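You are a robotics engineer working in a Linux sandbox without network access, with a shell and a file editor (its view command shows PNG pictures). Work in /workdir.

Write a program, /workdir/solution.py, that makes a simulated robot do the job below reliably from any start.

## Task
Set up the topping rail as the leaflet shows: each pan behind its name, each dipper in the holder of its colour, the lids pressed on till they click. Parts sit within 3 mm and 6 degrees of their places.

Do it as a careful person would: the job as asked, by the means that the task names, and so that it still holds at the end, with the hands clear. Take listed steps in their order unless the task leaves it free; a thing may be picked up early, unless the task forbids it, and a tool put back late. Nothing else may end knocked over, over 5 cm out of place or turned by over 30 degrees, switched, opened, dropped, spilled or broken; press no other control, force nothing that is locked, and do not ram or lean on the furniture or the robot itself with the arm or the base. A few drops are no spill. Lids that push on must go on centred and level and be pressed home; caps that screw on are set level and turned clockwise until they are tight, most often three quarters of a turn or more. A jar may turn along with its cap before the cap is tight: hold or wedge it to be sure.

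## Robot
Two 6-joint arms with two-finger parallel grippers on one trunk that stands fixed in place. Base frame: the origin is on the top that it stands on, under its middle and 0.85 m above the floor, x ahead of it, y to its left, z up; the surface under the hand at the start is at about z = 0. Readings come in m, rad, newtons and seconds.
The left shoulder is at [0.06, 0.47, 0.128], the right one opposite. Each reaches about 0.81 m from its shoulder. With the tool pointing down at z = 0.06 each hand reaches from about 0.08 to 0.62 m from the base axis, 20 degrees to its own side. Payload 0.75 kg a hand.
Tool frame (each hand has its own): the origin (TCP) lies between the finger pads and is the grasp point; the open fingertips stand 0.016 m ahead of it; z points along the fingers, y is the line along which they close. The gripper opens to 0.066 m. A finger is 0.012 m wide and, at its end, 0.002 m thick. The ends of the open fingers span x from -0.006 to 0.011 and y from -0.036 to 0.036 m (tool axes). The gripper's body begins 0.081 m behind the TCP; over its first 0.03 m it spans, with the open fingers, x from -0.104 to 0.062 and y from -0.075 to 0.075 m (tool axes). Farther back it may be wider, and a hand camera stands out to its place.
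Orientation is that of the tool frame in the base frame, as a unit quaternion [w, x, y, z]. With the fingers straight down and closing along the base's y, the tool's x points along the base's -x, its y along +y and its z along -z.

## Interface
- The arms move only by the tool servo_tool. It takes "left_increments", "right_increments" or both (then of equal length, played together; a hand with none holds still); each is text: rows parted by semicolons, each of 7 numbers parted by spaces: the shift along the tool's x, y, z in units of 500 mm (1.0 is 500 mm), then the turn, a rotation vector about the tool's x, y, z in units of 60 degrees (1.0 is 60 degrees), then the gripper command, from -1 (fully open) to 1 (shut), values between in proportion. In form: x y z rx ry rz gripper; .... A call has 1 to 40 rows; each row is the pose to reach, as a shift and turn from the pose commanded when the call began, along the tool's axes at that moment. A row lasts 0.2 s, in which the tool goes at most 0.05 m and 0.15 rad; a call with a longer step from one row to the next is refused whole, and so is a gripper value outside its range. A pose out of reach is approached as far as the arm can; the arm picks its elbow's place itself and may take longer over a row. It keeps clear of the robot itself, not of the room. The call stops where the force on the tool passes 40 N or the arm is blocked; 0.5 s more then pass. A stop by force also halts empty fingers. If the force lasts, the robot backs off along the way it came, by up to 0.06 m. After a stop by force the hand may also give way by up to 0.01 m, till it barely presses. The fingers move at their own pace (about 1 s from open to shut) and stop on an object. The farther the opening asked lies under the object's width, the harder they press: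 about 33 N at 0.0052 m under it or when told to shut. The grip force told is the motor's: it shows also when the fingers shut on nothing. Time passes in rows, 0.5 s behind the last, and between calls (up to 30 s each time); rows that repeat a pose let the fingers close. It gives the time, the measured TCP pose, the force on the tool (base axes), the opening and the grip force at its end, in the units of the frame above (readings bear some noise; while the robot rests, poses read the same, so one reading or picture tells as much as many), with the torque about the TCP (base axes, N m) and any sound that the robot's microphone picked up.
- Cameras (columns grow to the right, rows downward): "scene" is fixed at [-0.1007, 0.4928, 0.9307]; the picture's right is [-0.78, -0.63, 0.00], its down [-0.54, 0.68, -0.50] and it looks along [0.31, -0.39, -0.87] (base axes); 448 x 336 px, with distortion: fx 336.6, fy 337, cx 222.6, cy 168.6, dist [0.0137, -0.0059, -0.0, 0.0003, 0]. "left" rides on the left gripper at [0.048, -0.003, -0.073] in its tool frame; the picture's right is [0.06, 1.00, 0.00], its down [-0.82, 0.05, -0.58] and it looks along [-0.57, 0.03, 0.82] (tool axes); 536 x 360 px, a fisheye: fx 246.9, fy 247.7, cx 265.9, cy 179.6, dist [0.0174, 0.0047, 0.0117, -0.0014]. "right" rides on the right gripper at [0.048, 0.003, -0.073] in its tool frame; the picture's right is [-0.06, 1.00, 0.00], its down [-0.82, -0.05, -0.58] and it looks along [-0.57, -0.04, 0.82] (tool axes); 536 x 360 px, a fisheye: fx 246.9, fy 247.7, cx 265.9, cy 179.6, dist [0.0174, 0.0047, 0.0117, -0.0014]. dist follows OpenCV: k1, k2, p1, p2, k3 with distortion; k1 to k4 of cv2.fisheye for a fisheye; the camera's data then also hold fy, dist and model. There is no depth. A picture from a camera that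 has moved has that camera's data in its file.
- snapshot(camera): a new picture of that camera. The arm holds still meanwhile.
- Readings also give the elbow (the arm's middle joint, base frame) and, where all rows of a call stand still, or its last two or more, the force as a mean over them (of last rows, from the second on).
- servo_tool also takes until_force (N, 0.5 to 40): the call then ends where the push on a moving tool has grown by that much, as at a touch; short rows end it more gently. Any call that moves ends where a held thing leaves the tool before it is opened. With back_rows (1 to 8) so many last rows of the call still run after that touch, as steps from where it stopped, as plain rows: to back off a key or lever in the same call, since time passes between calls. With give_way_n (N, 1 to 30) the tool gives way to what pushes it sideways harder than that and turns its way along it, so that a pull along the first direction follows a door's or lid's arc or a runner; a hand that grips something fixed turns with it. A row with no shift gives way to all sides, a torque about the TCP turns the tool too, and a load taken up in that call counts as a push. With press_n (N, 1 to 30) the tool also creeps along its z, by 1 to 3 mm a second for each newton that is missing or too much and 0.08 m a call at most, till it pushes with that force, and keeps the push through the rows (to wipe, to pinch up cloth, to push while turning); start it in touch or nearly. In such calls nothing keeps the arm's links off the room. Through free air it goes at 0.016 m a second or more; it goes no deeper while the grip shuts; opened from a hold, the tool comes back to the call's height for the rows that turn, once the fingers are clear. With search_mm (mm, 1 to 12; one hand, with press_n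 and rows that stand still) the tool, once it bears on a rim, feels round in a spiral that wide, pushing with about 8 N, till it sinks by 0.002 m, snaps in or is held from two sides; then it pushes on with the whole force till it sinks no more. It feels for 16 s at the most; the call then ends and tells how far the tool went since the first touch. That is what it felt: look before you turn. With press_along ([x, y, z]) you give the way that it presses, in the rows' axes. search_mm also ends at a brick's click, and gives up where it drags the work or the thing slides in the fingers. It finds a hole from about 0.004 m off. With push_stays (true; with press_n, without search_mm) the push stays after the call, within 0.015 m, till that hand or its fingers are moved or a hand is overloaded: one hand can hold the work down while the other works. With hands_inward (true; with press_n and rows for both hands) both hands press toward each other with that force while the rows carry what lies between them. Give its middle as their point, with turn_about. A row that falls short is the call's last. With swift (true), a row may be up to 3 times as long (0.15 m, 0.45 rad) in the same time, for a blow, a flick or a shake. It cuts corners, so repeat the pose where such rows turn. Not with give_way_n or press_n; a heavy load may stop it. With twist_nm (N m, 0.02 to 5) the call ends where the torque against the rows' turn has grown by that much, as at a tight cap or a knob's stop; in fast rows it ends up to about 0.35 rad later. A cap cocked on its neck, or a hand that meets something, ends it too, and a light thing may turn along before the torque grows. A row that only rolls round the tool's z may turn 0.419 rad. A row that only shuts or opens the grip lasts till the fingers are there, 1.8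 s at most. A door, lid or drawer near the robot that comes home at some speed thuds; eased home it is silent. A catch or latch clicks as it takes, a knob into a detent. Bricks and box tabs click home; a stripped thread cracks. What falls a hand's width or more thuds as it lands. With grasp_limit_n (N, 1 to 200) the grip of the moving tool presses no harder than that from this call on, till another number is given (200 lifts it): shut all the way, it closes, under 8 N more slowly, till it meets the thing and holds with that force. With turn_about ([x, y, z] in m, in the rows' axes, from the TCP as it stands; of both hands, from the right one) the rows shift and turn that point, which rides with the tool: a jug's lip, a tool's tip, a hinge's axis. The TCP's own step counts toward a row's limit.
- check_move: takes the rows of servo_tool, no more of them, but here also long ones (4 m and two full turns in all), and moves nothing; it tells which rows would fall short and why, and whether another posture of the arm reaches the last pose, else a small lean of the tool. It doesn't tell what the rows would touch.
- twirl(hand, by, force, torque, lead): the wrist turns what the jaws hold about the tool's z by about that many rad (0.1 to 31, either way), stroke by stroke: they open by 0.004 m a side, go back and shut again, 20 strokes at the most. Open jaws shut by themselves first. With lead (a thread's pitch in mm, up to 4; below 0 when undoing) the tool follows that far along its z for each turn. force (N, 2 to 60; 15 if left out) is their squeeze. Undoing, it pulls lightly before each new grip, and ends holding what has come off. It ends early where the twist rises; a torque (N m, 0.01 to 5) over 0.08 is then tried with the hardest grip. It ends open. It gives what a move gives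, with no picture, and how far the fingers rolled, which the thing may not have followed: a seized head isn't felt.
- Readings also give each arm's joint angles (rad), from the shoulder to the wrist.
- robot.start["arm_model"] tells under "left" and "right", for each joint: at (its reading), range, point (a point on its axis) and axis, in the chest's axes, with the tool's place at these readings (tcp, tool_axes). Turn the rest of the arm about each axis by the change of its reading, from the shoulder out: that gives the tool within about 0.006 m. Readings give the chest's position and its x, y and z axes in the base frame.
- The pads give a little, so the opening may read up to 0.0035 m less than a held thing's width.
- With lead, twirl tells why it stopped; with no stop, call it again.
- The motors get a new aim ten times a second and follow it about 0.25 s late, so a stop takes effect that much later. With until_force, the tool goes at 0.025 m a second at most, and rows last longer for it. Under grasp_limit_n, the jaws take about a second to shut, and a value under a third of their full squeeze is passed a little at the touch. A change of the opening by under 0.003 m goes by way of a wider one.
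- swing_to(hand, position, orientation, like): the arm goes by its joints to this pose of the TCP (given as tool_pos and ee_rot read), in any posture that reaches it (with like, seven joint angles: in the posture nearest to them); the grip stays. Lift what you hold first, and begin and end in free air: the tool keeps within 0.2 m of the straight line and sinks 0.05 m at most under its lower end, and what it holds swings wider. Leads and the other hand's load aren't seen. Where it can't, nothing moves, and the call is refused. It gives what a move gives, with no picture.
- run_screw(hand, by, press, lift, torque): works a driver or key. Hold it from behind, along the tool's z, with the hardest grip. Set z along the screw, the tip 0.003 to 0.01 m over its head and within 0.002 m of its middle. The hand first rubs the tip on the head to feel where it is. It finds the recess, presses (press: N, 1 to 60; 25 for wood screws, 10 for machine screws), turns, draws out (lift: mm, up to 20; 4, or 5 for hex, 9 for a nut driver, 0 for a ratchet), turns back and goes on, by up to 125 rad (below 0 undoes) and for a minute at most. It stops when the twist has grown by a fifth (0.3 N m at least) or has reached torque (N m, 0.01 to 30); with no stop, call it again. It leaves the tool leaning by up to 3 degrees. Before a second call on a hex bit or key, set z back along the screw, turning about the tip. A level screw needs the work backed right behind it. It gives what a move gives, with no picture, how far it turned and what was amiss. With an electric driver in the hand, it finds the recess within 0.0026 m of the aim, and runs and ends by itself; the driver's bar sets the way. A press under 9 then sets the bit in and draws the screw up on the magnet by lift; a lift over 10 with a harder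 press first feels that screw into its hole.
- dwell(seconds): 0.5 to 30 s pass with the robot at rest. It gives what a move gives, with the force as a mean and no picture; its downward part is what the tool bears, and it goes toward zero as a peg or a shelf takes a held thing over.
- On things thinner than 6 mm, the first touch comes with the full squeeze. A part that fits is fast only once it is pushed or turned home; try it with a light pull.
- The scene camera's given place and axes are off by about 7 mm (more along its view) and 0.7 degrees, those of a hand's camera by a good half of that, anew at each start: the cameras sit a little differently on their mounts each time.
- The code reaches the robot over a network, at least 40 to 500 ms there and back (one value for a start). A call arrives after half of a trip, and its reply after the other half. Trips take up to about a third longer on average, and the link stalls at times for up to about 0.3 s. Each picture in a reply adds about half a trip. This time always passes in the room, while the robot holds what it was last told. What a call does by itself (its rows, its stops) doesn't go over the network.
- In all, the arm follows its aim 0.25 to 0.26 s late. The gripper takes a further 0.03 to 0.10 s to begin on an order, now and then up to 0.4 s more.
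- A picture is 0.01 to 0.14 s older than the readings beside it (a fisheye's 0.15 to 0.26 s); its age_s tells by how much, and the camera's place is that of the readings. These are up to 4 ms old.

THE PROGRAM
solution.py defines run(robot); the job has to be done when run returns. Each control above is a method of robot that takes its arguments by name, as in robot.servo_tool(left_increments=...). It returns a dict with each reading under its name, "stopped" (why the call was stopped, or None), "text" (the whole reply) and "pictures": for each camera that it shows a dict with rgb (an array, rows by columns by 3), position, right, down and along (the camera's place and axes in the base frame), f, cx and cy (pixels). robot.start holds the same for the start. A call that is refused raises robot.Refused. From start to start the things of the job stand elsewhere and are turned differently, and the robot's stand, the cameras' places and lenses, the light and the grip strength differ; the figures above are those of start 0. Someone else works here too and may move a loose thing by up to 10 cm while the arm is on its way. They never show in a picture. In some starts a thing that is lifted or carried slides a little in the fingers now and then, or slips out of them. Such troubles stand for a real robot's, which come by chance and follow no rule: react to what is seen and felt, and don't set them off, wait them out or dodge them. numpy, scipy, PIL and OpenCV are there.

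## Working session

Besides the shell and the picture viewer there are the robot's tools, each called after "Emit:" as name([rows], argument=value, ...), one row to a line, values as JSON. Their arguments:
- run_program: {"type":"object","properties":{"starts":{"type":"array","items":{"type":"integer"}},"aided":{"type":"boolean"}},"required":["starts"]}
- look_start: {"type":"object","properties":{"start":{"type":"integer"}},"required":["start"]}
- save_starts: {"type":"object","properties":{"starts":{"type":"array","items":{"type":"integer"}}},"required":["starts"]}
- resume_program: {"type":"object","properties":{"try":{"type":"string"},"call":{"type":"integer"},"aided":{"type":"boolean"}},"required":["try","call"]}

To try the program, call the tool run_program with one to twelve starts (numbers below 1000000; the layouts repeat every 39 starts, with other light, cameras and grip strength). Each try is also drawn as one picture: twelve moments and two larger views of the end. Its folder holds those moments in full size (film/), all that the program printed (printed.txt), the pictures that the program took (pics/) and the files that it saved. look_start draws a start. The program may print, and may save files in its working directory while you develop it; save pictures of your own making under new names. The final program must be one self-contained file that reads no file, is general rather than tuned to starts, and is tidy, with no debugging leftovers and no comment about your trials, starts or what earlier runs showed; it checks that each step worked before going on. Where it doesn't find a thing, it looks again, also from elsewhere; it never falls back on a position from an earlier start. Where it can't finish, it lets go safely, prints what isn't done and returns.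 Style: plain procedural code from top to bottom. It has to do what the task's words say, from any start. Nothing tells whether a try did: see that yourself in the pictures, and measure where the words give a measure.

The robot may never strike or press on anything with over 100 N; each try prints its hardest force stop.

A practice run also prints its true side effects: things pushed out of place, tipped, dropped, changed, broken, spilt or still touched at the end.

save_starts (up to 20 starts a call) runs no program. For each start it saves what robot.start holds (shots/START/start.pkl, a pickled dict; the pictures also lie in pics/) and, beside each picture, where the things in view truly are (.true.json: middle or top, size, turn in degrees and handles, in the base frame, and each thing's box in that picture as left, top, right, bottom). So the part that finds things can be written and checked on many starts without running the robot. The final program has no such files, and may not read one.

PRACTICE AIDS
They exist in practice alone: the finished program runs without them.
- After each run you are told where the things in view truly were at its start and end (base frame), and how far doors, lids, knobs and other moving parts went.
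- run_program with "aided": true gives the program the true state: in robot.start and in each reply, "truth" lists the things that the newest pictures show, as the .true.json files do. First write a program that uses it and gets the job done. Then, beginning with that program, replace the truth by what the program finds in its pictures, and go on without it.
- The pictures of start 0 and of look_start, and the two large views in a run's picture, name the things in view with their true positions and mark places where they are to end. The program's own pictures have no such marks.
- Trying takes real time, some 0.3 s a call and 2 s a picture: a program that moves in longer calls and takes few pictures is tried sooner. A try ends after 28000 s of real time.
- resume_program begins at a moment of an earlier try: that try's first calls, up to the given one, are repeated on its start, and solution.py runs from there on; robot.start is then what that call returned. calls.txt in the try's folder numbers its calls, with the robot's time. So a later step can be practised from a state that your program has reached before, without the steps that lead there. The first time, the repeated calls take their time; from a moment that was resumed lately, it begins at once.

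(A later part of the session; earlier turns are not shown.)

```bash
cd /workdir && cat src/a_base.py src/b_arm.py src/c_shapes.py
```

```text
from itertools import islice, product

import cv2
import numpy as np
from scipy.optimize import linear_sum_assignment
from scipy.spatial.transform import Rotation

HANDS = ("left", "right")
SIDE, OTHER = {"left": 1.0, "right": -1.0}, {"left": "right", "right": "left"}
UP = np.array([0.0, 0.0, 1.0])


# ---------------------------------------------------------------- poses (4 x 4 matrices)

def pose(place=(0.0, 0.0, 0.0), turn=None):
    T = np.eye(4)
    T[:3, 3] = place
    if turn is not None:
        T[:3, :3] = turn
    return T


def spin(axis, angle):
    """Rotation matrix about axis 0, 1 or 2."""
    c, s = np.cos(angle), np.sin(angle)
    i, j = (axis + 1) % 3, (axis + 2) % 3
    R = np.eye(3)
    R[i, i], R[i, j], R[j, i], R[j, j] = c, -s, s, c
    return R


def flat(x, y, z, yaw=0.0):
    return pose((x, y, z), spin(2, yaw))


def inverse(T):
    return pose(-T[:3, :3].T @ T[:3, 3], T[:3, :3].T)


def carry(T, points):
    return np.asarray(points) @ T[:3, :3].T + T[:3, 3]


def nudged(T, step):
    """T shifted by step[:3] and turned about its own origin by step[3:], in the outer axes."""
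    return pose(T[:3, 3] + step[:3], Rotation.from_rotvec(step[3:]).as_matrix() @ T[:3, :3])


def gap(A, B):
    """The step that takes B to A."""
    return np.r_[A[:3, 3] - B[:3, 3], Rotation.from_matrix(A[:3, :3] @ B[:3, :3].T).as_rotvec()]


def raised(T, height):
    return pose(T[:3, 3] + height * UP, T[:3, :3])


def yaw_of(T):
    return np.arctan2(T[1, 0] - T[0, 1], T[0, 0] + T[1, 1])


def tilt_of(T):
    return np.arccos(np.clip(T[2, 2], -1, 1))


def unit(v):
    return v / (np.linalg.norm(v, axis=-1, keepdims=True) + 1e-12)


def pointing(yaw, lean=0.0, bank=0.0):
    """Tool axes: fingers down, the camera facing along yaw, the fingers leaning that way by lean."""
    return spin(2, yaw) @ np.diag([-1.0, 1.0, -1.0]) @ spin(1, -lean) @ spin(0, bank)
# ---------------------------------------------------------------- the arms
# An arm's errors are 17 numbers: six joint offsets, the camera's step on its mount (six),
# and the shift (three) and tilt (two) of the arm's foot.

SHOULDER = {hand: np.array([0.06, 0.47 * SIDE[hand], 0.128]) for hand in HANDS}
UPPER_ARM, FOREARM, WRIST_TO_TCP = np.array([0.05955, 0.0, 0.3]), 0.3, 0.1998
JOINT_LOW = np.array([-3.054, -1.815, 0.035, -3.054, -1.832, -3.054])
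JOINT_HIGH = np.array([3.054, 1.221, 3.106, 3.054, 2.199, 3.054])
ERROR_SIZES = np.array([15, 6, 5, 50, 40, 40, 4, 3.5, 5, 5, 5, 3, 6, 3, 1, 4, 7]) * 1e-3
MOUNT = {hand: pose((0.0479, -0.003 * SIDE[hand], -0.073),
                    spin(2, -0.0605 * SIDE[hand]) @ spin(1, -0.6126) @ spin(2, np.pi / 2)) for hand in HANDS}


def elbow_and_tool(hand, joints):
    turn = -SIDE[hand]
    upper = spin(2, turn * joints[0]) @ spin(1, joints[1])
    fore = upper @ spin(1, joints[2])
    axes = fore @ spin(2, turn * joints[3]) @ spin(1, joints[4]) @ spin(2, turn * joints[5])
    elbow = SHOULDER[hand] + upper @ UPPER_ARM
    return elbow, pose(elbow + FOREARM * fore[:, 2] + WRIST_TO_TCP * axes[:, 2], axes)


def tool_at(hand, joints):
    return elbow_and_tool(hand, joints)[1]


def joints_at(hand, T):
    """Elbow-up joint angles for a tool pose; the arm is straight where the pose is out of reach."""
    turn, upper = -SIDE[hand], np.linalg.norm(UPPER_ARM)
    wrist = T[:3, 3] - WRIST_TO_TCP * T[:3, 2] - SHOULDER[hand]
    bend = np.arccos(np.clip((wrist @ wrist - upper ** 2 - FOREARM ** 2) / (2 * upper * FOREARM), -1, 1))
    crank, waist = np.arctan2(UPPER_ARM[0], UPPER_ARM[2]), np.arctan2(wrist[1], wrist[0])
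    shoulder = (np.arctan2(np.hypot(*wrist[:2]), wrist[2]) - crank
                - np.arctan2(FOREARM * np.sin(bend), upper + FOREARM * np.cos(bend)))
    M = (spin(2, waist) @ spin(1, shoulder + bend + crank)).T @ T[:3, :3]
    return np.array([turn * waist, shoulder, bend + crank, turn * np.arctan2(M[1, 2], M[0, 2]),
                     np.arccos(np.clip(M[2, 2], -1, 1)), turn * np.arctan2(M[2, 1], -M[2, 0])])


def footing(hand, errors):
    return nudged(pose(SHOULDER[hand]), np.r_[errors[12:], 0]) @ pose(-SHOULDER[hand])


def true_tool(hand, joints, errors):
    return footing(hand, errors) @ tool_at(hand, joints + errors[:6])


def true_mount(hand, errors):
    return nudged(MOUNT[hand], errors[6:12])


def true_camera(hand, joints, errors):
    return true_tool(hand, joints, errors) @ true_mount(hand, errors)


def motor_joints(hand, T, errors):
    """What the motors have to read for the tool to be truly at T."""
    return joints_at(hand, inverse(footing(hand, errors)) @ T) - errors[:6]


# A finger's cross sections: z, least x, greatest x, inner y and outer y (from the tip's inner face).
FINGER = np.array([[0.016, -0.0035, 0.0085, 0.0003, 0.002], [0.0, -0.009, 0.012, 0.0018, 0.0085],
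                   [-0.02, -0.016, 0.016, 0.0038, 0.018], [-0.03, -0.02, 0.02, 0.0048, 0.022],
                   [-0.05, -0.028, 0.029, 0.0068, 0.026], [-0.075, -0.028, 0.029, 0.0075, 0.026]])
FINGERTIP, WIDEST = 0.016, 0.066


def finger_points(opening, side, levels=14):
    z = np.linspace(FINGERTIP, FINGER[-1, 0], levels)
    x0, x1, y0, y1 = (np.interp(-z, -FINGER[:, 0], FINGER[:, k]) for k in (1, 2, 3, 4))
    return np.vstack([np.c_[x, side * (opening / 2 + y), z] for x in (x0, (x0 + x1) / 2, x1) for y in (y0, y1)])




# ---------------------------------------------------------------- shapes
# A shape's edges are rows of: point, direction, the normals of the two faces that meet there
# (zero on see-through things), the edge's rounding, and 1 where it shows only as an outline.

def edge_rows(points, along, first=(0, 0, 0), second=(0, 0, 0), rounding=0.0, outline_only=0):
    n = len(points)
    vectors = [np.broadcast_to(np.asarray(v, float), (n, 3)) for v in (points, along, first, second)]
    return np.c_[np.hstack(vectors), np.full(n, rounding), np.full(n, outline_only)]


def line(a, b, step=0.004, **faces):
    a, b = np.array(a, float), np.array(b, float)
    n = max(2, int(round(np.linalg.norm(b - a) / step)))
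    return edge_rows(a + (b - a) * (np.arange(n)[:, None] + 0.5) / n, unit(b - a), **faces)


def circle(x, y, z, radius, cap=0, wall=0, outline_only=0, n=24):
    """cap and wall give the signs of the flat face's and the round face's normals."""
    angle = (np.arange(n) + 0.5) * 2 * np.pi / n
    out = np.c_[np.cos(angle), np.sin(angle), np.zeros(n)]
    return edge_rows([x, y, z] + radius * out, np.cross(UP, out), cap * UP, wall * out, 0.0, outline_only)


def rounded_frame(a, b, radius, z, step=0.004):
    rows = []
    for k in range(4):
        R = spin(2, k * np.pi / 2)
        u, v = (a, b) if k % 2 == 0 else (b, a)
        rows.append(line(R @ [u, radius - v, z], R @ [u, v - radius, z], step))
        rows.append(circle(*(R @ [u - radius, v - radius, z]), radius, n=12)[3 * k:3 * k + 3])
    return np.vstack(rows)


def box_edges(low, high, rounding=0.0, step=0.004, outline_only=0):
    ends, rows = (np.array(low) + rounding, np.array(high) - rounding), []
    for k in range(3):
        i, j = (k + 1) % 3, (k + 2) % 3
        for u in (0, 1):
            for v in (0, 1):
                a, b = ends[0].copy(), ends[1].copy()
                a[i] = b[i] = ends[u][i]
                a[j] = b[j] = ends[v][j]
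                rows.append(line(a, b, np.broadcast_to(step, 3)[k], first=np.eye(3)[i] * (2 * u - 1), second=np.eye(3)[j] * (2 * v - 1),
                                 rounding=rounding, outline_only=outline_only))
    return np.vstack(rows)


def bevelled_edges(low, high, bevel, step):
    """The edges of a box on which each face meets a bevel."""
    rows, sharp = [], box_edges(low + bevel, high - bevel, 0.0, step)
    points, along, first, second = (sharp[:, k:k + 3] for k in (0, 3, 6, 9))
    for face in (first, second):
        rows.append(edge_rows(points + bevel * face, along, face, unit(first + second)))
    return np.vstack(rows)


def patch(half_x, half_y, z, x=0.0, y=0.0, count=(4, 5)):
    u, v = np.meshgrid(np.linspace(-half_x, half_x, count[0]), np.linspace(-half_y, half_y, count[1]))
    return np.c_[x + u.ravel(), y + v.ravel(), np.full(u.size, z)]


def box(half_x, half_y, bottom, top, x=0.0, y=0.0):
    return np.array([x - half_x, y - half_y, bottom]), np.array([x + half_x, y + half_y, top])


def shell(low, high, step=0.016):
    axes = [np.linspace(a, b, max(2, int(np.ceil((b - a) / step)) + 1)) for a, b in zip(low, high)]
    grid = np.stack(np.meshgrid(*axes), -1).reshape(-1, 3)
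    return grid[((grid == low) | (grid == high)).any(1)]


# The rail's frame: x runs along it from the black holder to the red one, y from the holders to the well.
RIM, FLOOR, LEDGE, WELL_Y, HOLDER_Y, POCKET_X, POCKET_FLOOR = 0.085, 0.006, 0.022, 0.0273, -0.0602, 0.045, 0.071
SLOT_X = {"black": -0.09, "yellow": 0.0, "red": 0.09}
PACK_X, PAN_SEAT, LID_SEAT = 0.0626, 0.0355, 0.0465
FLANGE, PLATE, GRIP_Y = 0.0525, 0.008, 0.0174


def rail_shape():
    end, inner_end, wall, inner_wall, front = 0.1404, 0.1287, 0.0606, 0.0485, -0.0882
    rows = [line([-end, front, z], [end, front, z], 0.009) for z in (0, LEDGE)]
    rows.append(line([-end, WELL_Y + wall, 0], [end, WELL_Y + wall, 0], 0.012))
    for s in (-1, 1):
        outside, inside, lip = WELL_Y + s * wall, WELL_Y + s * inner_wall, WELL_Y + s * 0.0574
        rows += [line([-end, outside, RIM], [end, outside, RIM], 0.005),
                 line([-inner_end, inside, FLOOR], [inner_end, inside, FLOOR], 0.012),
                 line([s * end, WELL_Y - wall, RIM], [s * end, WELL_Y + wall, RIM], 0.005),
                 line([s * inner_end, WELL_Y - inner_wall, RIM], [s * inner_end, WELL_Y + inner_wall, RIM], 0.005),
                 line([s * inner_end, WELL_Y - inner_wall, FLOOR], [s * inner_end, WELL_Y + inner_wall, FLOOR], 0.01),
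                 line([s * end, front, LEDGE], [s * end, WELL_Y - wall, LEDGE], 0.007),
                 line([s * end, front, 0], [s * end, WELL_Y + wall, 0], 0.012),
                 line([s * end, WELL_Y - wall, LEDGE], [s * end, WELL_Y - wall, RIM], 0.008),
                 line([s * end, WELL_Y + wall, 0], [s * end, WELL_Y + wall, RIM], 0.01)]
        stops = [-inner_end, -POCKET_X - 0.0075, -POCKET_X + 0.0075, POCKET_X - 0.0075, POCKET_X + 0.0075, inner_end]
        for k in range(5):
            y = lip if k % 2 else inside
            rows.append(line([stops[k], y, RIM], [stops[k + 1], y, RIM], 0.005))
        rows += [line([x, inside, RIM], [x, lip, RIM], 0.003) for x in stops[1:5]]
    for x in SLOT_X.values():
        rows += [circle(x, HOLDER_Y, z, radius, cap, side, 1)
                 for z, cap in ((0.034, 1), (LEDGE, -1)) for radius, side in ((0.024, 1), (0.021, -1))]
    walls = [box(end, (wall - inner_wall) / 2, 0, RIM, y=WELL_Y + s * (wall + inner_wall) / 2) for s in (-1, 1)]
    walls += [box((end - inner_end) / 2, wall, 0, RIM, s * (end + inner_end) / 2, WELL_Y) for s in (-1, 1)]
    walls += [box(end, 0.0275, 0, LEDGE, y=-0.0607), box(end, wall, 0, FLOOR, y=WELL_Y)]
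    edges = np.vstack(rows)
    marks = [("edge", edges[edges[:, 2] == z][::3], weight) for z, weight in ((RIM, 1.0), (LEDGE, 0.5))]
    marks += [(colour, circle(SLOT_X[colour], HOLDER_Y, 0.027, 0.0225, n=12), 0.2) for colour in ("red", "yellow")]
    return {"edges": edges, "opaque": walls, "solid": walls + [box(0.115, 0.024, 0, 0.034, y=HOLDER_Y)], "marks": marks}


def leaflet_shape():
    """An easel: the origin is the middle of the sheet's lower edge, and it leans back along y."""
    corners = np.array([[-0.21, 0.135, 0.265], [-0.21, 0, 0], [0.21, 0, 0], [0.21, 0.135, 0.265]])
    steps = [box(0.212, 0.1 - y / 2, 0, 0.02 + 1.97 * y, y=0.1 + y / 2) for y in np.arange(0, 0.13, 0.016)]
    sheet = np.vstack([patch(0.2, 0, z, y=z / 1.97, count=(12, 1)) for z in (0.012, 0.055)])
    beside = np.vstack([patch(0.2, 0, 0.012, y=-0.02, count=(8, 1)), patch(0.228, 0.01, 0.012, count=(2, 4))])
    return {"edges": np.vstack([line(a, b, 0.008) for a, b in zip(corners, corners[1:])]), "opaque": steps[1:],
            "solid": steps, "marks": [("edge", line(corners[1], corners[2], 0.012), 0.6), ("paper", sheet, 0.6),
                                      ("paper", beside, -0.5)]}


def pack_shape():
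    body, cap = box(0.0545, 0.0268, 0, 0.022), box(0.003, 0.006, 0.005, 0.017, 0.057)
    return {"edges": box_edges(*body, 0.004, outline_only=1), "opaque": [box(0.052, 0.024, 0.002, 0.02)],
            "solid": [body, cap],
            "marks": [("edge", rounded_frame(0.054, 0.026, 0.004, 0.019, 0.008), 0.3),
                      ("blue", patch(0.049, 0.022, 0.019, count=(7, 4)), 0.8),
                      ("blue", rounded_frame(0.066, 0.039, 0.01, 0.019, 0.02), -0.5)]}


def bar_shape():
    body = box(0.007, 0.057, 0, 0.014)
    sides = [np.vstack([line([x, -0.057, z], [x, 0.057, z], 0.008) for x in (-0.007, 0.007)]) for z in (0, 0.012)]
    ends = np.vstack([line([-0.006, y, 0.012], [0.006, y, 0.012]) for y in (-0.057, 0.057)])
    beyond = np.vstack([line([x, s * 0.065, 0.012], [x, s * 0.085, 0.012], 0.007)
                        for x in (-0.007, 0.007) for s in (-1, 1)])
    middle = patch(0.002, 0.05, 0.012, count=(2, 6))
    return {"edges": bevelled_edges(*body, 0.0008, (0.0016, 0.005, 0.004)), "opaque": [box(0.0064, 0.0564, 0.0006, 0.0134)], "solid": [body],
            "marks": [("edge", sides[0], 0.4), ("edge", sides[1], 0.8), ("edge", ends, 0.3), ("edge", beyond, -0.5),
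                      ("green", middle, -0.5), ("blue", middle, -0.5)]}


def pan_shape(colour):
    flange, food = (0.0443, 0.0543, 0.014, FLANGE), (0.0314, 0.0414, 0.0065, 0.03)
    return {"edges": np.vstack([rounded_frame(*flange), rounded_frame(*food)]),
            "opaque": [box(0.029, 0.039, 0.003, 0.026)], "solid": [box(0.0443, 0.0543, 0, 0.053)],
            "marks": [("edge", rounded_frame(*flange, 0.01), 0.4), ("edge", rounded_frame(*food, 0.01), 0.3),
                      (colour, patch(0.026, 0.036, 0.03, count=(5, 6)), 0.8),
                      (colour, rounded_frame(0.046, 0.056, 0.01, 0.03, 0.02), -0.6)]}


def lid_shape():
    plate, plug, handle = (0.0441, 0.0541, 0.014), (0.0339, 0.0439, 0.008), box(0.0064, 0.0193, PLATE, 0.0273)
    rows = [rounded_frame(*plate, PLATE), rounded_frame(*plug, 0.0058), box_edges(*handle, 0.0003, 0.003)]
    return {"edges": np.vstack(rows), "opaque": [handle], "solid": [box(0.0441, 0.0541, 0, PLATE + 0.001), handle],
            "marks": [("edge", rounded_frame(*plate, PLATE, 0.01), 0.6), ("edge", rounded_frame(*plug, PLATE, 0.01), 0.3),
                      ("edge", rounded_frame(0.0065, 0.0195, 0.001, 0.027, 0.006), 0.3),
                      ("white", patch(0.003, 0.016, 0.027, count=(2, 6)), 0.3),
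                      ("white", rounded_frame(0.022, 0.034, 0.005, 0.027, 0.015), -0.2)]}


def dipper_shape(colour):
    grip = box(0.0076, 0.005, 0.0712, 0.1153, y=GRIP_Y)
    rows = [circle(0, 0, 0.0297, 0.0183, 1, 1), circle(0, 0, 0.0005, 0.0188, -1, 1, 1), box_edges(*grip, 0.0022, 0.003, 1)]
    rows += [line([x, GRIP_Y, 0.035], [x, GRIP_Y, 0.068]) for x in (-0.0064, 0.0064)]
    heights = (0.085, 0.105)
    on_grip = np.vstack([patch(0.003, 0.001, z, y=GRIP_Y, count=(3, 2)) for z in heights])
    around = np.vstack([circle(0, GRIP_Y, z, 0.025, n=8) for z in heights])
    return {"edges": np.vstack(rows), "opaque": [box(0.006, 0.004, 0.073, 0.113, y=GRIP_Y), box(0.013, 0.013, 0, 0.027)],
            "solid": [box(0.019, 0.019, 0, 0.03), box(0.0076, 0.005, 0.03, 0.1153, y=GRIP_Y)],
            "marks": [("edge", circle(0, 0, 0.03, 0.0183), 0.8), (colour, on_grip, 0.7), (colour, around, -0.4)]}


SHAPES = {("rail", None): rail_shape(), ("leaflet", None): leaflet_shape(), ("pack", None): pack_shape(),
          ("bar", None): bar_shape(), ("lid", None): lid_shape(),
          **{("pan", colour): pan_shape(colour) for colour in SLOT_X},
          **{("dipper", colour): dipper_shape(colour) for colour in SLOT_X}}
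for entry in SHAPES.values():
    entry["hull"] = np.vstack([shell(low, high, 0.02) for low, high in entry["solid"]])
    entry["core"] = np.vstack([shell(0.8 * low + 0.2 * high, 0.2 * low + 0.8 * high, 0.02) for low, high in entry["solid"]])
```

```bash
cd /workdir && cat src/d_see.py src/e_find.py
```

```text
# ---------------------------------------------------------------- pictures

SLOPE_UNIT = 0.01


def to_pixels(view, camera, points):
    X = (points - camera[:3, 3]) @ camera[:3, :3]
    r = np.hypot(X[..., 0], X[..., 1]) + 1e-12
    angle = np.arctan2(r, X[..., 2])
    scale = angle * np.polyval(view["bend"], np.minimum(angle, 1.3) ** 2) / r
    return view["middle"] + view["focal"] * X[..., :2] * scale[..., None]


def look_up(image, pixels):
    shape = pixels.shape[:-1]
    found = cv2.remap(image, pixels.reshape(shape[0], -1, 2).astype(np.float32), None, cv2.INTER_LINEAR)
    return found.reshape(shape + image.shape[2:])


def soft_step(values, low, high):
    return np.clip((values - low) / (high - low), 0, 1)


def colour_maps(rgb):
    """How well each pixel fits each colour, from 0 to 1."""
    r, g, b = cv2.split(cv2.GaussianBlur(rgb.astype(np.float32), (0, 0), 1.0))
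    light = (r + g + b) / 3
    total = 3 * light + 15
    red = soft_step((r - g - np.abs(g - b)) / total, 0.02, 0.09)
    plain = 1 - soft_step(np.ptp([r, g, b], axis=0) / total, 0.07, 0.12)
    return {"red": red, "yellow": soft_step((g - b - 2 * np.maximum(g - r, 0)) / total, 0.07, 0.15) * (1 - red),
            "blue": soft_step((b - r) / total, 0.12, 0.22), "green": soft_step((g - np.maximum(r, b)) / total, 0.03, 0.08),
            "black": soft_step(-light, -52, -32) * (1 - red), "white": soft_step(light, 110, 160) * plain,
            "paper": soft_step(light, 95, 130) * soft_step((r - b) / total, -0.02, 0.0)}


def softened(rgb):
    return cv2.GaussianBlur(16 * np.sqrt(rgb.astype(np.float32) + 8), (0, 0), 0.7)


def make_view(picture, hand, opening, errors):
    """A hand camera's picture with its lens, the motors' angles, its slopes and the part clear of the fingers."""
    left, _, right = np.linalg.svd(np.c_[picture["right"], picture["down"], picture["along"]])
    rgb = np.asarray(picture["rgb"])
    view = {"hand": hand, "joints": joints_at(hand, pose(picture["position"], left @ right) @ inverse(MOUNT[hand])),
            "bend": np.r_[picture["dist"][::-1], 1], "middle": np.array([picture["cx"], picture["cy"]]),
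            "focal": np.array([picture["f"], picture["fy"]]), "rgb": rgb}
    rows, columns = np.indices(rgb.shape[:2])
    hidden = (np.hypot(columns - picture["cx"], rows - picture["cy"]) > 1.1 * picture["f"]).astype(np.uint8)
    for side in (-1, 1):
        outline = to_pixels(view, true_mount(hand, errors), finger_points(opening, side))
        cv2.fillConvexPoly(hidden, cv2.convexHull(np.round(outline).astype(np.int32)), 1)
    view["clear"] = 1 - cv2.dilate(hidden, np.ones((7, 7), np.uint8)).astype(np.float32)
    slopes = [cv2.Sobel(softened(rgb), cv2.CV_32F, 1 - k, k, scale=0.125) for k in (0, 1)]
    view["slopes"] = [np.round(slope / SLOPE_UNIT).astype(np.int16) for slope in slopes]
    view["grain"] = 0.5 * np.median(np.sqrt((slopes[0] ** 2).mean(2))[view["clear"] > 0])
    view["camera"] = true_camera(hand, view["joints"], errors)
    return view


def shadowed(eye, points, solids):
    """Which points lie behind one of the boxes (pose, low corner, high corner), seen from eye."""
    hit = np.zeros(len(points), bool)
    for T, low, high in solids:
        start = (eye - T[:3, 3]) @ T[:3, :3]
        way = (points - eye) @ T[:3, :3] + 1e-12
        a, b = (np.array(low) + 4e-4 - start) / way, (np.array(high) - 4e-4 - start) / way
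        enter, leave = np.minimum(a, b).max(1), np.maximum(a, b).min(1)
        hit |= (enter < leave) & (enter < 1) & (leave > 0)
    return hit


def solids_of(shape, T):
    return [(T, low, high) for low, high in shape["opaque"]]


def visible_edges(view, shape, T, others):
    """The edge points that a view shows: places, pixels, pixel normals, and pixels moved per step of T."""
    rows, camera, eye = shape["edges"], view["camera"], view["camera"][:3, 3]
    points = carry(T, rows[:, :3])
    along, first, second = (rows[:, k:k + 3] @ T[:3, :3].T for k in (3, 6, 9))
    sight = unit(eye - points)
    front1, front2 = (first * sight).sum(1) >= 0, (second * sight).sum(1) >= 0
    outline = front1 != front2
    side = unit(np.cross(along, sight))
    side *= np.sign((side * (first + second)).sum(1))[:, None]
    points = points + rows[:, 12:13] * np.where(outline[:, None], side, unit(first + second))
    keep = (outline | front1 & (rows[:, 13] == 0)) & (np.abs((along * sight).sum(1)) < 0.96)
    pixels = to_pixels(view, camera, points)
    keep &= look_up(view["clear"], pixels[:, None])[:, 0] > 0.99
    keep &= ~shadowed(eye, points, solids_of(shape, T) + others)
    points, pixels, along = points[keep], pixels[keep], along[keep]
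    motion = (to_pixels(view, camera, points[:, None] + 1e-5 * np.eye(3)) - pixels[:, None]) / 1e-5
    tangent = unit(np.einsum("ni,nij->nj", along, motion))
    normal = np.c_[tangent[:, 1], -tangent[:, 0]]
    gain = np.einsum("nij,nj->ni", motion, normal)
    return points, pixels, normal, np.c_[gain, np.cross(points - T[:3, 3], gain)]


def edge_peaks(view, pixels, normal, reach):
    """Offsets (pixels along the normal) and strengths of the strongest edges near each point."""
    steps, count = np.arange(-reach, reach + 1), np.arange(len(pixels))[:, None]
    tangent = np.c_[-normal[:, 1], normal[:, 0]]
    grid = (pixels[:, None, None] + steps[None, :, None, None] * normal[:, None, None]
            + np.arange(-2, 3)[None, None, :, None] * tangent[:, None, None])
    slope = sum(look_up(view["slopes"][k], grid).mean(2) * normal[:, k, None, None] for k in (0, 1))
    slope = SLOPE_UNIT * np.sqrt((slope ** 2).mean(2)) * (look_up(view["clear"], grid[:, :, 2]) > 0.5)
    inner = slope[:, 1:-1]
    peaks = np.where((inner > slope[:, :-2]) & (inner >= slope[:, 2:]), inner, 0)
    best = np.argsort(-peaks, 1)[:, :5]
    before, at, after = slope[count, best], slope[count, best + 1], slope[count, best + 2]
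    shift = np.clip(0.5 * (before - after) / np.minimum(before - 2 * at + after, -1e-6), -0.5, 0.5)
    return steps[best + 1] + shift, np.maximum(peaks[count, best] - view["grain"], 0)


def matched(offsets, strengths, expected, spread):
    """The offset that each point is drawn to, and its weight (0 to 1)."""
    share = strengths / (strengths + 2) * np.exp(-0.5 * ((offsets - expected[:, None]) / spread) ** 2)
    total = share.sum(1) + 1e-9
    return (share * offsets).sum(1) / total, np.minimum(1, 1.3 * total / (total + 0.3))


def spread_of(across, up, tilt, yaw):
    """Covariance of a pose's step, from its deviations in m and degrees."""
    return np.diag(np.r_[across, across, up, np.radians([tilt, tilt, yaw])] ** 2)


def likely_poses(views, shape, T, spread, others):
    """A few poses, drawn at random about T, at which many of the shape's edges meet edges of the pictures."""
    draws = np.random.default_rng(0).standard_normal((2000, 6)) * np.linspace(0, 1.5, 2000)[:, None] ** 0.5
    steps, merit = draws @ np.linalg.cholesky(spread).T, 0.0
    turns, count = Rotation.from_rotvec(steps[:, 3:]).as_matrix(), 0
    for view in views:
        points, _, normal, _ = visible_edges(view, shape, T, others)
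        if len(points) < 8:
            continue
        pick = slice(None, None, 1 + len(points) * len(views) // 200)
        moved = (points[pick] - T[:3, 3]) @ turns.transpose(0, 2, 1) + T[:3, 3] + steps[:, None, :3]
        pixels = to_pixels(view, view["camera"], moved)
        slope = sum(look_up(cv2.GaussianBlur(view["slopes"][k], (0, 0), 2.0), pixels) * normal[pick, k, None]
                    for k in (0, 1))
        slope = SLOPE_UNIT * np.sqrt((slope ** 2).mean(2))
        merit = merit + (slope / (slope + 1.5) * look_up(view["clear"], pixels)).sum(1)
        count += pixels.shape[1]
    best = np.argsort(-merit / max(count, 1) + 0.002 * (draws ** 2).sum(1))[:4]
    return [nudged(T, steps[k]) for k in best]


def snap_to_edges(views, shape, T, prior, spread, others, widths):
    """Draws T onto the pictures' edges. Gives the pose, its information matrix and the share of matched points."""
    stiffness, information, share = np.linalg.inv(spread), np.zeros((6, 6)), 0.0
    for width in widths:
        found = []
        for view in views:
            _, pixels, normal, gain = visible_edges(view, shape, T, others)
            if len(pixels) >= 8:
                found.append((gain,) + edge_peaks(view, pixels, normal, int(2.5 * width + 2)))
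        if not found:
            return T, np.zeros((6, 6)), 0.0
        gain, offsets, strengths = (np.vstack(column) for column in zip(*found))
        step, pull, trust = np.zeros(6), stiffness @ gap(prior, T), 0.3 / width ** 2
        for _ in range(5):
            offset, weight = matched(offsets, strengths, gain @ step, width)
            information = trust * gain.T @ (gain * weight[:, None])
            step = np.linalg.solve(information + stiffness, trust * gain.T @ (weight * offset) + pull)
        T, share = nudged(T, step), weight.sum() / (len(weight) + 5)
    return T, information, share


def fit(views, shape, T, spread, others=()):
    """The pose near T (within spread) at which the shape best fits the views, as snap_to_edges gives it."""
    others, tries = list(others), []
    for start in [T] + likely_poses(views, shape, T, spread, others):
        found, _, share = snap_to_edges(views, shape, start, T, spread, others, (3.0, 2.0, 1.3))
        step = gap(found, T)
        tries.append((share - 0.003 * step @ np.linalg.solve(spread, step), found))
    return snap_to_edges(views, shape, max(tries, key=lambda t: t[0])[1], T, spread, others, (1.3, 1.0, 1.0))


# ---------------------------------------------------------------- finding things from above
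# Pictures are laid onto level planes over the counter; a shape's marks are then slid over these maps.

CELL, DIRECTIONS, MARGIN = 0.002, 12, 125
MAP_X, MAP_Y = np.arange(-0.06, 0.72, CELL), np.arange(-0.76, 0.66, CELL)


def edge_layers(image, grain):
    """Edge strength (0 to 1) of a map for each direction of the edge."""
    dx, dy = (cv2.Sobel(image, cv2.CV_32F, k, 1 - k, scale=0.125) for k in (0, 1))
    xx, xy, yy = (cv2.blur((a * b).mean(2), (3, 3)) for a, b in ((dx, dx), (dx, dy), (dy, dy)))
    angle = (np.arange(DIRECTIONS, dtype=np.float32) * np.pi / DIRECTIONS)[:, None, None]
    across = np.sqrt(np.abs(xx * np.sin(angle) ** 2 - xy * np.sin(2 * angle) + yy * np.cos(angle) ** 2))
    strength = np.maximum(across - 1.5 * np.roll(across, DIRECTIONS // 2, 0) - 0.5 * grain, 0)
    return strength / (strength + 1.0)


def map_of(views, name, z, others):
    """The mean of the views' edges or of one colour (0 to 255), laid onto the plane at height z."""
    total = np.zeros((DIRECTIONS if name == "edge" else 1, len(MAP_X), len(MAP_Y)), np.float32)
    weights = np.full(total.shape[1:], 0.03, np.float32)
    for view in views:
        eye = view["camera"][:3, 3]
        window = tuple(slice(*np.searchsorted(axis, [at - 0.3, at + 0.3])) for axis, at in zip((MAP_X, MAP_Y), eye))
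        points = np.stack(np.broadcast_arrays(MAP_X[window[0], None], MAP_Y[window[1]], z), -1)
        pixels, few = to_pixels(view, view["camera"], points), points[::4, ::4]
        open_to_view = ~shadowed(eye, few.reshape(-1, 3), others).reshape(few.shape[:2])
        weight = look_up(view["clear"], pixels) * cv2.resize(open_to_view.astype(np.float32), points.shape[1::-1])
        weight = cv2.erode(weight, np.ones((3, 3))) * ((eye[2] - z) / np.linalg.norm(points - eye, axis=2)) ** 6
        if name == "edge":
            layers = edge_layers(look_up(softened(view["rgb"]), pixels), view["grain"])
        else:
            layers = look_up(colour_maps(view["rgb"])[name], pixels)
        total[(slice(None),) + window] += layers * weight
        weights[window] += weight
    layers = [cv2.convertScaleAbs(cv2.GaussianBlur(layer / weights, (0, 0), 0.7), alpha=255) for layer in total]
    return np.pad(layers, ((0, 0), (MARGIN, MARGIN), (MARGIN, MARGIN)))


def candidates(views, marks, others, maps, count, yaws=range(0, 360, 4), level=0.003):
    """The best places for a set of marks, as (merit, pose), best first. maps keeps the maps made so far."""
    best = np.full((len(MAP_X), len(MAP_Y)), -1, np.float32)
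    best_yaw = np.zeros_like(best)
    for yaw in np.radians(yaws):
        merit, turn = np.zeros_like(best), spin(2, yaw)
        for name, rows, weight in marks:
            part = np.zeros_like(best)
            for row in rows:
                key = (name, round(row[2] + level, 3))
                if key not in maps:
                    maps[key] = map_of(views, *key, others)
                i, j = MARGIN + np.round((turn @ row[:3])[:2] / CELL).astype(int)
                layer = round((yaw + np.arctan2(row[4], row[3])) / np.pi * DIRECTIONS) % DIRECTIONS if name == "edge" else 0
                part += maps[key][layer, i:i + len(MAP_X), j:j + len(MAP_Y)]
            merit += part * np.float32(weight / len(rows) / 255)
        best_yaw[merit > best] = yaw
        best = np.maximum(best, merit)
    found = []
    for _ in range(count):
        i, j = np.unravel_index(best.argmax(), best.shape)
        found.append((best[i, j], flat(MAP_X[i], MAP_Y[j], level, best_yaw[i, j])))
        best[np.hypot(MAP_X[:, None] - MAP_X[i], MAP_Y - MAP_Y[j]) < 0.03] = -1
    return found
```

```bash
cd /workdir && cat src/f_move.py
```

```text
# ---------------------------------------------------------------- room for the hand

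HAND_BODY = np.vstack([shell(*part) for part in (box(0.016, 0.075, -0.1, -0.074), box(0.028, 0.03, -0.15, -0.095, -0.01),
                                                 box(0.033, 0.022, -0.135, -0.09, -0.072),
                                                 box(0.02, 0.011, -0.097, -0.069, 0.041))])
PARKED = {hand: pose((0.27, 0.47 * SIDE[hand], 0.27), pointing(0)) for hand in HANDS}
MAST = (pose(), *box(0.15, 0.048, 0, 1.0, -0.102))
COUNTER = (pose(), *box(2, 2, -1, 0))
FEET = [(flat(*SHOULDER[hand][:2], 0, yaw), *part) for hand in HANDS for yaw in (0, np.pi / 4)
        for part in (box(0.1, 0.04, 0, 0.02), box(0.04, 0.1, 0, 0.02), box(0.07, 0.03, 0, 0.15), box(0.03, 0.07, 0, 0.15))]


def stacked(solids):
    """Boxes as arrays of axes, middles and half sizes."""
    return (np.array([T[:3, :3] for T, _, _ in solids]), np.array([carry(T, (a + b) / 2) for T, a, b in solids]),
            np.array([(b - a) / 2 for _, a, b in solids]))


def distances(points, boxes):
    """Each point's distance from the nearest box (below zero inside); far boxes count as 0.07 m away."""
    axes, middles, halves = boxes
    low, high = points.min(0), points.max(0)
    reach = (np.abs(axes) @ halves[..., None])[..., 0] + (high - low) / 2 + 0.07
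    near = (np.abs(middles - (low + high) / 2) < reach).all(1)
    beyond = np.abs((points - middles[near, None]) @ axes[near]) - halves[near, None]
    return (np.linalg.norm(np.maximum(beyond, 0), axis=2) + np.minimum(beyond.max(2), 0)).min(0, initial=0.07)


def obstacles(job, hand, but=None):
    """Everything but one thing that this hand must keep off, with the other arm parked."""
    solids = [MAST, COUNTER, (pose(), *box(0.22, 0.085, 0.13, 0.7, 0.16, -0.47 * SIDE[hand]))] + FEET
    solids += [(thing["pose"], *part) for thing in job["things"] if thing is not but for part in thing["shape"]["solid"]]
    return stacked(solids)


def finger_room(T, opening, boxes):
    return distances(carry(T, np.vstack([finger_points(opening, side) for side in (-1, 1)])), boxes).min()


def arm_room(job, hand, T, boxes):
    """Clearance of the hand's body, the wrist and the forearm."""
    elbow = elbow_and_tool(hand, motor_joints(hand, T, job["errors"][hand]))[0]
    wrist = carry(T, [0, 0, -WRIST_TO_TCP])
    links = np.vstack([carry(T, [0, 0, -0.17]), np.linspace(wrist, elbow, 9)[:7]])
    return min(distances(carry(T, HAND_BODY), boxes).min(), distances(links, boxes).min() - 0.033)


def strain(job, hand, T, spare=0.0):
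    """How awkward a pose is for the arm: 0 when easy, infinite when the joints haven't so much to spare."""
    joints = motor_joints(hand, T, job["errors"][hand])
    slack = min(np.minimum(joints - JOINT_LOW, JOINT_HIGH - joints).min() - 0.03, (joints[2] - 0.4) / 2, joints[4] - 0.2)
    return np.inf if slack < spare else 4 * max(0.0, 1 - joints[2]) ** 2 + max(0.0, 0.7 - joints[4])


# ---------------------------------------------------------------- ways

def polar(job, hand, T):
    """A pose as bearing and distance from the shoulder, height, roll (the wrist's way round) and lean."""
    x, y = T[:2, 3] - SHOULDER[hand][:2]
    M, bearing = T[:3, :3] @ pointing(0), np.arctan2(y, x)
    wrist = SIDE[hand] * motor_joints(hand, T, job["errors"][hand])[5]
    roll = wrist + (yaw_of(M) - bearing - wrist + np.pi) % (2 * np.pi) - np.pi
    return np.r_[bearing, np.hypot(x, y), T[2, 3], roll, Rotation.from_matrix(spin(2, -yaw_of(M)) @ M).as_rotvec()[:2]]


def from_polar(hand, p):
    place = np.r_[SHOULDER[hand][:2] + p[1] * np.array([np.cos(p[0]), np.sin(p[0])]), p[2]]
    return pose(place, spin(2, p[0] + p[3]) @ Rotation.from_rotvec([p[4], p[5], 0]).as_matrix() @ pointing(0))


def way_through(hand, stops, stride=0.03):
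    way = []
    for a, b in zip(stops, stops[1:]):
        d = b - a
        rows = max(np.linalg.norm([d[0] * max(a[1], b[1]), d[1], d[2]]) / stride,
                   np.linalg.norm([d[0] + d[3], d[4], d[5]]) / 0.125, abs(d[3]) / 0.15)
        way += [from_polar(hand, p) for p in np.linspace(a, b, int(np.ceil(rows)) + 1)[1:]]
    return way or [from_polar(hand, stops[-1])]


def detours(ends, hang):
    """Stops to try between two polar poses: straight up and over, then none, then others drawn at random."""
    for height, radius in product((0.108, 0.135, 0.16, 0.19), (1.0, 0.5, 0.44)):
        yield [np.r_[p[0], min(p[1], radius), max(p[2], height + hang), p[3:]] for p in ends]
    yield []
    random = np.random.default_rng(0)
    for _ in range(300):
        height, radius, stops = random.uniform(0.1, 0.2) + hang, random.uniform(0.35, 0.7), []
        for p in ends:
            aside = p + random.normal(0, 1, 6) * [0.03, 0.015, 0, 0.05, 0.05, 0.05]
            aside[2] += random.uniform(0, 0.8) * max(0.0, height - p[2])
            stops.append([aside, np.r_[aside[0], min(aside[1], radius), max(p[2], height), aside[3:]]])
        yield stops[0] + stops[1][::-1]


def find_way(job, hand, start, goal, boxes, opening, load=None):
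    """Poses from start to goal that keep clear, with the load's points (tool frame) too; None if there are none."""
    def room(T):
        gaps = [arm_room(job, hand, T, boxes), finger_room(T, opening, boxes)]
        return min(gaps if load is None else gaps + [distances(carry(T, load), boxes).min()])

    def safety(T):
        wanted = min(0.018, *(there + 0.2 * np.linalg.norm(T[:3, 3] - end[:3, 3]) for end, there in rooms))
        return (room(T) - touching) / (wanted - touching) if strain(job, hand, T) < np.inf else 0.0

    rooms = [(T, room(T)) for T in (start, goal)]
    touching = min(0.0, *(there - 0.002 for _, there in rooms))
    ends = [polar(job, hand, T) for T in (start, goal)]
    hang = FINGERTIP + 0.025 if load is None else max(FINGERTIP, start[2, 3] - carry(start, load)[:, 2].min())
    best, best_way = 0.3, None
    for stops in detours(ends, hang):
        way, least = way_through(hand, ends[:1] + stops + ends[1:]), 0.9
        for T in way:
            least = min(least, safety(T))
            if least <= best:
                break
        if least > best:
            best, best_way = least, way
        if best == 0.9:
            break
    note("way", hand, len(stops), best) if best < 0.9 else None #dbg
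    return best_way


# ---------------------------------------------------------------- moving
# The joints sag and stick. So each is aimed beyond its goal: by its sag, by its friction in the direction in which
# it last went (its heading), and by a trim that is learnt anew at each place of work.

LOADS = {"pack": 0.7, "bar": 0.4, "pan": 1.0, "lid": 0.2, "dipper": 0.25}
HOP, LEAST_HOP = 0.024, np.array([6, 22, 20, 9, 15, 8]) * 1e-3
EASING = (1, 1, 0.7, 0.45, 0.26, 0.12, 0.035, 0, 0)


class Trouble(Exception):
    """A step that didn't work."""


def call(job, control, **arguments):
    reply = getattr(job["robot"], control)(**arguments)
    job["reading"].update(reply)
    job["heard"] += str(reply.get("heard", ""))
    note("heard", job["robot"].count, reply["heard"]) if "heard" in reply else None #dbg
    return reply


def read_pose(job, hand):
    w, x, y, z = job["reading"][hand + "_ee_rot"]
    return pose(job["reading"][hand + "_tool_pos"], Rotation.from_quat([x, y, z, w]).as_matrix())


def read_joints(job, hand):
    return joints_at(hand, nudged(read_pose(job, hand), job["offset"][hand]))


def read_opening(job, hand):
    return job["reading"][hand + "_grip_width"]


def tool_now(job, hand):
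    return true_tool(hand, read_joints(job, hand), job["errors"][hand])


def start_afresh(job, hand):
    """Takes the arm's readings as what it was last told."""
    job["aim"][hand], job["goal"][hand] = read_pose(job, hand), tool_now(job, hand)
    job["joints"][hand], job["heading"][hand] = read_joints(job, hand), np.zeros(6)


def rows_text(job, hand, poses):
    grip = np.clip(1 - 2 * job["opening"][hand] / WIDEST, -1, 1)
    steps = [gap(inverse(job["aim"][hand]) @ T, pose()) for T in poses]
    text = ";".join(" ".join(f"{v:.5f}" for v in (*s[:3] / 0.5, *np.degrees(s[3:]) / 60, grip)) for s in steps)
    return {hand + "_increments": text}


def in_reach(job, hand, way):
    """Asks the robot whether the hand can go this way from where it is."""
    rows = rows_text(job, hand, [tool_at(hand, motor_joints(hand, T, job["errors"][hand])) for T in way])
    text = job["robot"].check_move(**rows)["text"]
    note("REACH", text) if "short" in text else None #dbg
    return "short" not in text


def play(job, hand, aims):
    """Sends the motors through these poses."""
    rows, last = [], job["aim"][hand]
    for aim in aims:
        step = gap(aim, last)
        count = int(max(np.linalg.norm(step[:3]) / 0.048, np.linalg.norm(step[3:]) / 0.145)) + 1
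        rows += [nudged(last, step * (k + 1) / count) for k in range(count)]
        last = aim
    for first in range(0, len(rows), 20):
        reply = call(job, "servo_tool", **rows_text(job, hand, rows[first:first + 20]))
        job["aim"][hand] = rows[first:first + 20][-1]
        if reply["stopped"] or "out of reach" in reply["text"]:
            note("STOP", job["robot"].count, hand, reply["stopped"], [line for line in reply["text"].splitlines() if "out of reach" in line]) #dbg
            start_afresh(job, hand)
            raise Trouble(f"the {hand} arm was stopped: {reply['stopped'] or 'out of reach'}")


def lead(job, hand, joints):
    load = LOADS[job["held"][hand]["kind"]] if job["held"][hand] else 0.0
    reach = np.linalg.norm((carry(tool_at(hand, joints), [0, 0, -0.12]) - SHOULDER[hand])[:2])
    sag = np.array([0, 0.01 - (0.035 + 0.018 * load) * reach, -0.002 - 0.008 * load, 0, 0, 0])
    friction = np.array([0.003, 0.004 + 0.014 * reach + 0.003 * load, 0.006 + 0.002 * load, 0.003, 0.004, 0.004])
    return sag + job["heading"][hand] * friction + job["trim"][hand]


def drive(job, hand, rows, goal):
    """Takes the joints through these rows of angles, which end with the tool at goal."""
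    aims = []
    for joints in rows:
        job["heading"][hand] = np.clip(job["heading"][hand] + (joints - job["joints"][hand]) / 0.0015, -1, 1)
        job["joints"][hand] = joints
        aims.append(tool_at(hand, joints + lead(job, hand, joints)))
    job["goal"][hand] = goal
    play(job, hand, aims)


def follow(job, hand, way):
    drive(job, hand, [motor_joints(hand, T, job["errors"][hand]) for T in way], way[-1])


def size_of(step):
    return max(np.linalg.norm(step[:3]), 0.12 * np.linalg.norm(step[3:]))


def eased(start, goal):
    """Poses on the straight line to goal, ever closer together."""
    step = gap(start, goal)
    count = int(np.sqrt(size_of(step) / 0.00045)) + 1
    return [nudged(goal, step * (k / count) ** 2) for k in range(count - 1, 0, -1)] + [goal, goal]


def slide(job, hand, goal):
    follow(job, hand, eased(job["goal"][hand], goal))


def miss_of(T, goal):
    """How far a pose is from goal, with less regard to its height."""
    step = gap(goal, T)
    return max(np.linalg.norm(step[:2]), 0.25 * abs(step[2]), 0.07 * np.linalg.norm(step[3:]))


def settle(job, hand, goal, within, tries=4):
    """Comes down onto goal, each time from the same side and with a better trim, until the tool is there."""
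    joints, above = (motor_joints(hand, T, job["errors"][hand]) for T in (goal, raised(goal, HOP)))
    hop = job["side"][hand] * np.maximum(job["side"][hand] * (above - joints), LEAST_HOP)
    for attempt in range(tries):
        step = gap(job["goal"][hand], raised(goal, HOP))
        count = int(size_of(step) / 0.017)
        way = [nudged(raised(goal, HOP), step * k / (count + 1)) for k in range(count, 0, -1)]
        rows = [motor_joints(hand, T, job["errors"][hand]) for T in way]
        drive(job, hand, rows + [joints + share * hop for share in EASING], goal)
        note("  settle", job["robot"].count, gap(goal, tool_now(job, hand)) * 1e3, (joints - read_joints(job, hand)) * 1e3) #dbg
        correction = np.clip(joints - read_joints(job, hand), -0.015, 0.015)
        if miss_of(tool_now(job, hand), goal) < within:
            return
        job["trim"][hand] = np.clip(job["trim"][hand] + (0.6 if attempt else 0.9) * correction, -0.03, 0.03)
    if miss_of(tool_now(job, hand), goal) > 0.004:
        raise Trouble(f"the {hand} hand doesn't get to its goal")


def set_opening(job, hand, opening):
    job["opening"][hand] = opening
    play(job, hand, [job["aim"][hand]] * 2)


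def park(job, hand):
    if job["goal"][hand] is not PARKED[hand]:
        go(job, hand, PARKED[hand])


def go(job, hand, goal):
    """Takes a hand to a pose round whatever is in the way, after parking the other one."""
    if goal is not PARKED[hand]:
        park(job, OTHER[hand])
    held = job["held"][hand]
    load = carry(held["in_hand"], held["shape"]["hull"]) if held else None
    way = find_way(job, hand, job["goal"][hand], goal, obstacles(job, hand, held), read_opening(job, hand), load)
    if way is None:
        raise Trouble(f"no free way for the {hand} hand")
    joints, above = (motor_joints(hand, T, job["errors"][hand]) for T in (goal, raised(goal, 0.001)))
    job["side"][hand], job["trim"][hand] = np.where(above < joints, -1, 1), np.zeros(6)
    last = gap(([job["goal"][hand]] + way)[-2], goal)
    follow(job, hand, way[:-1] + [nudged(goal, share * last) for share in (0.4, 0.12)] + [goal, goal])
    note("  went", job["robot"].count, gap(goal, tool_now(job, hand)) * 1e3) if held else None #dbg


def rise(job, hand, height):
    """Lifts the hand straight up by height, or as far as it easily gets."""
    lifts = [raised(job["goal"][hand], share * height) for share in (1, 0.8, 0.6, 0.4, 0.2)]
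    slide(job, hand, next((T for T in lifts if strain(job, hand, T, 0.02) < np.inf), job["goal"][hand]))


def look(job, hand):
    picture = call(job, "snapshot", camera=hand)["pictures"][hand]
    view = make_view(picture, hand, read_opening(job, hand), job["errors"][hand])
    offset = gap(tool_at(hand, view["joints"]), read_pose(job, hand))
    job["offset"][hand] = 0.7 * job["offset"][hand] + 0.3 * offset
    view["call"] = job["robot"].count #dbg
    return view
```

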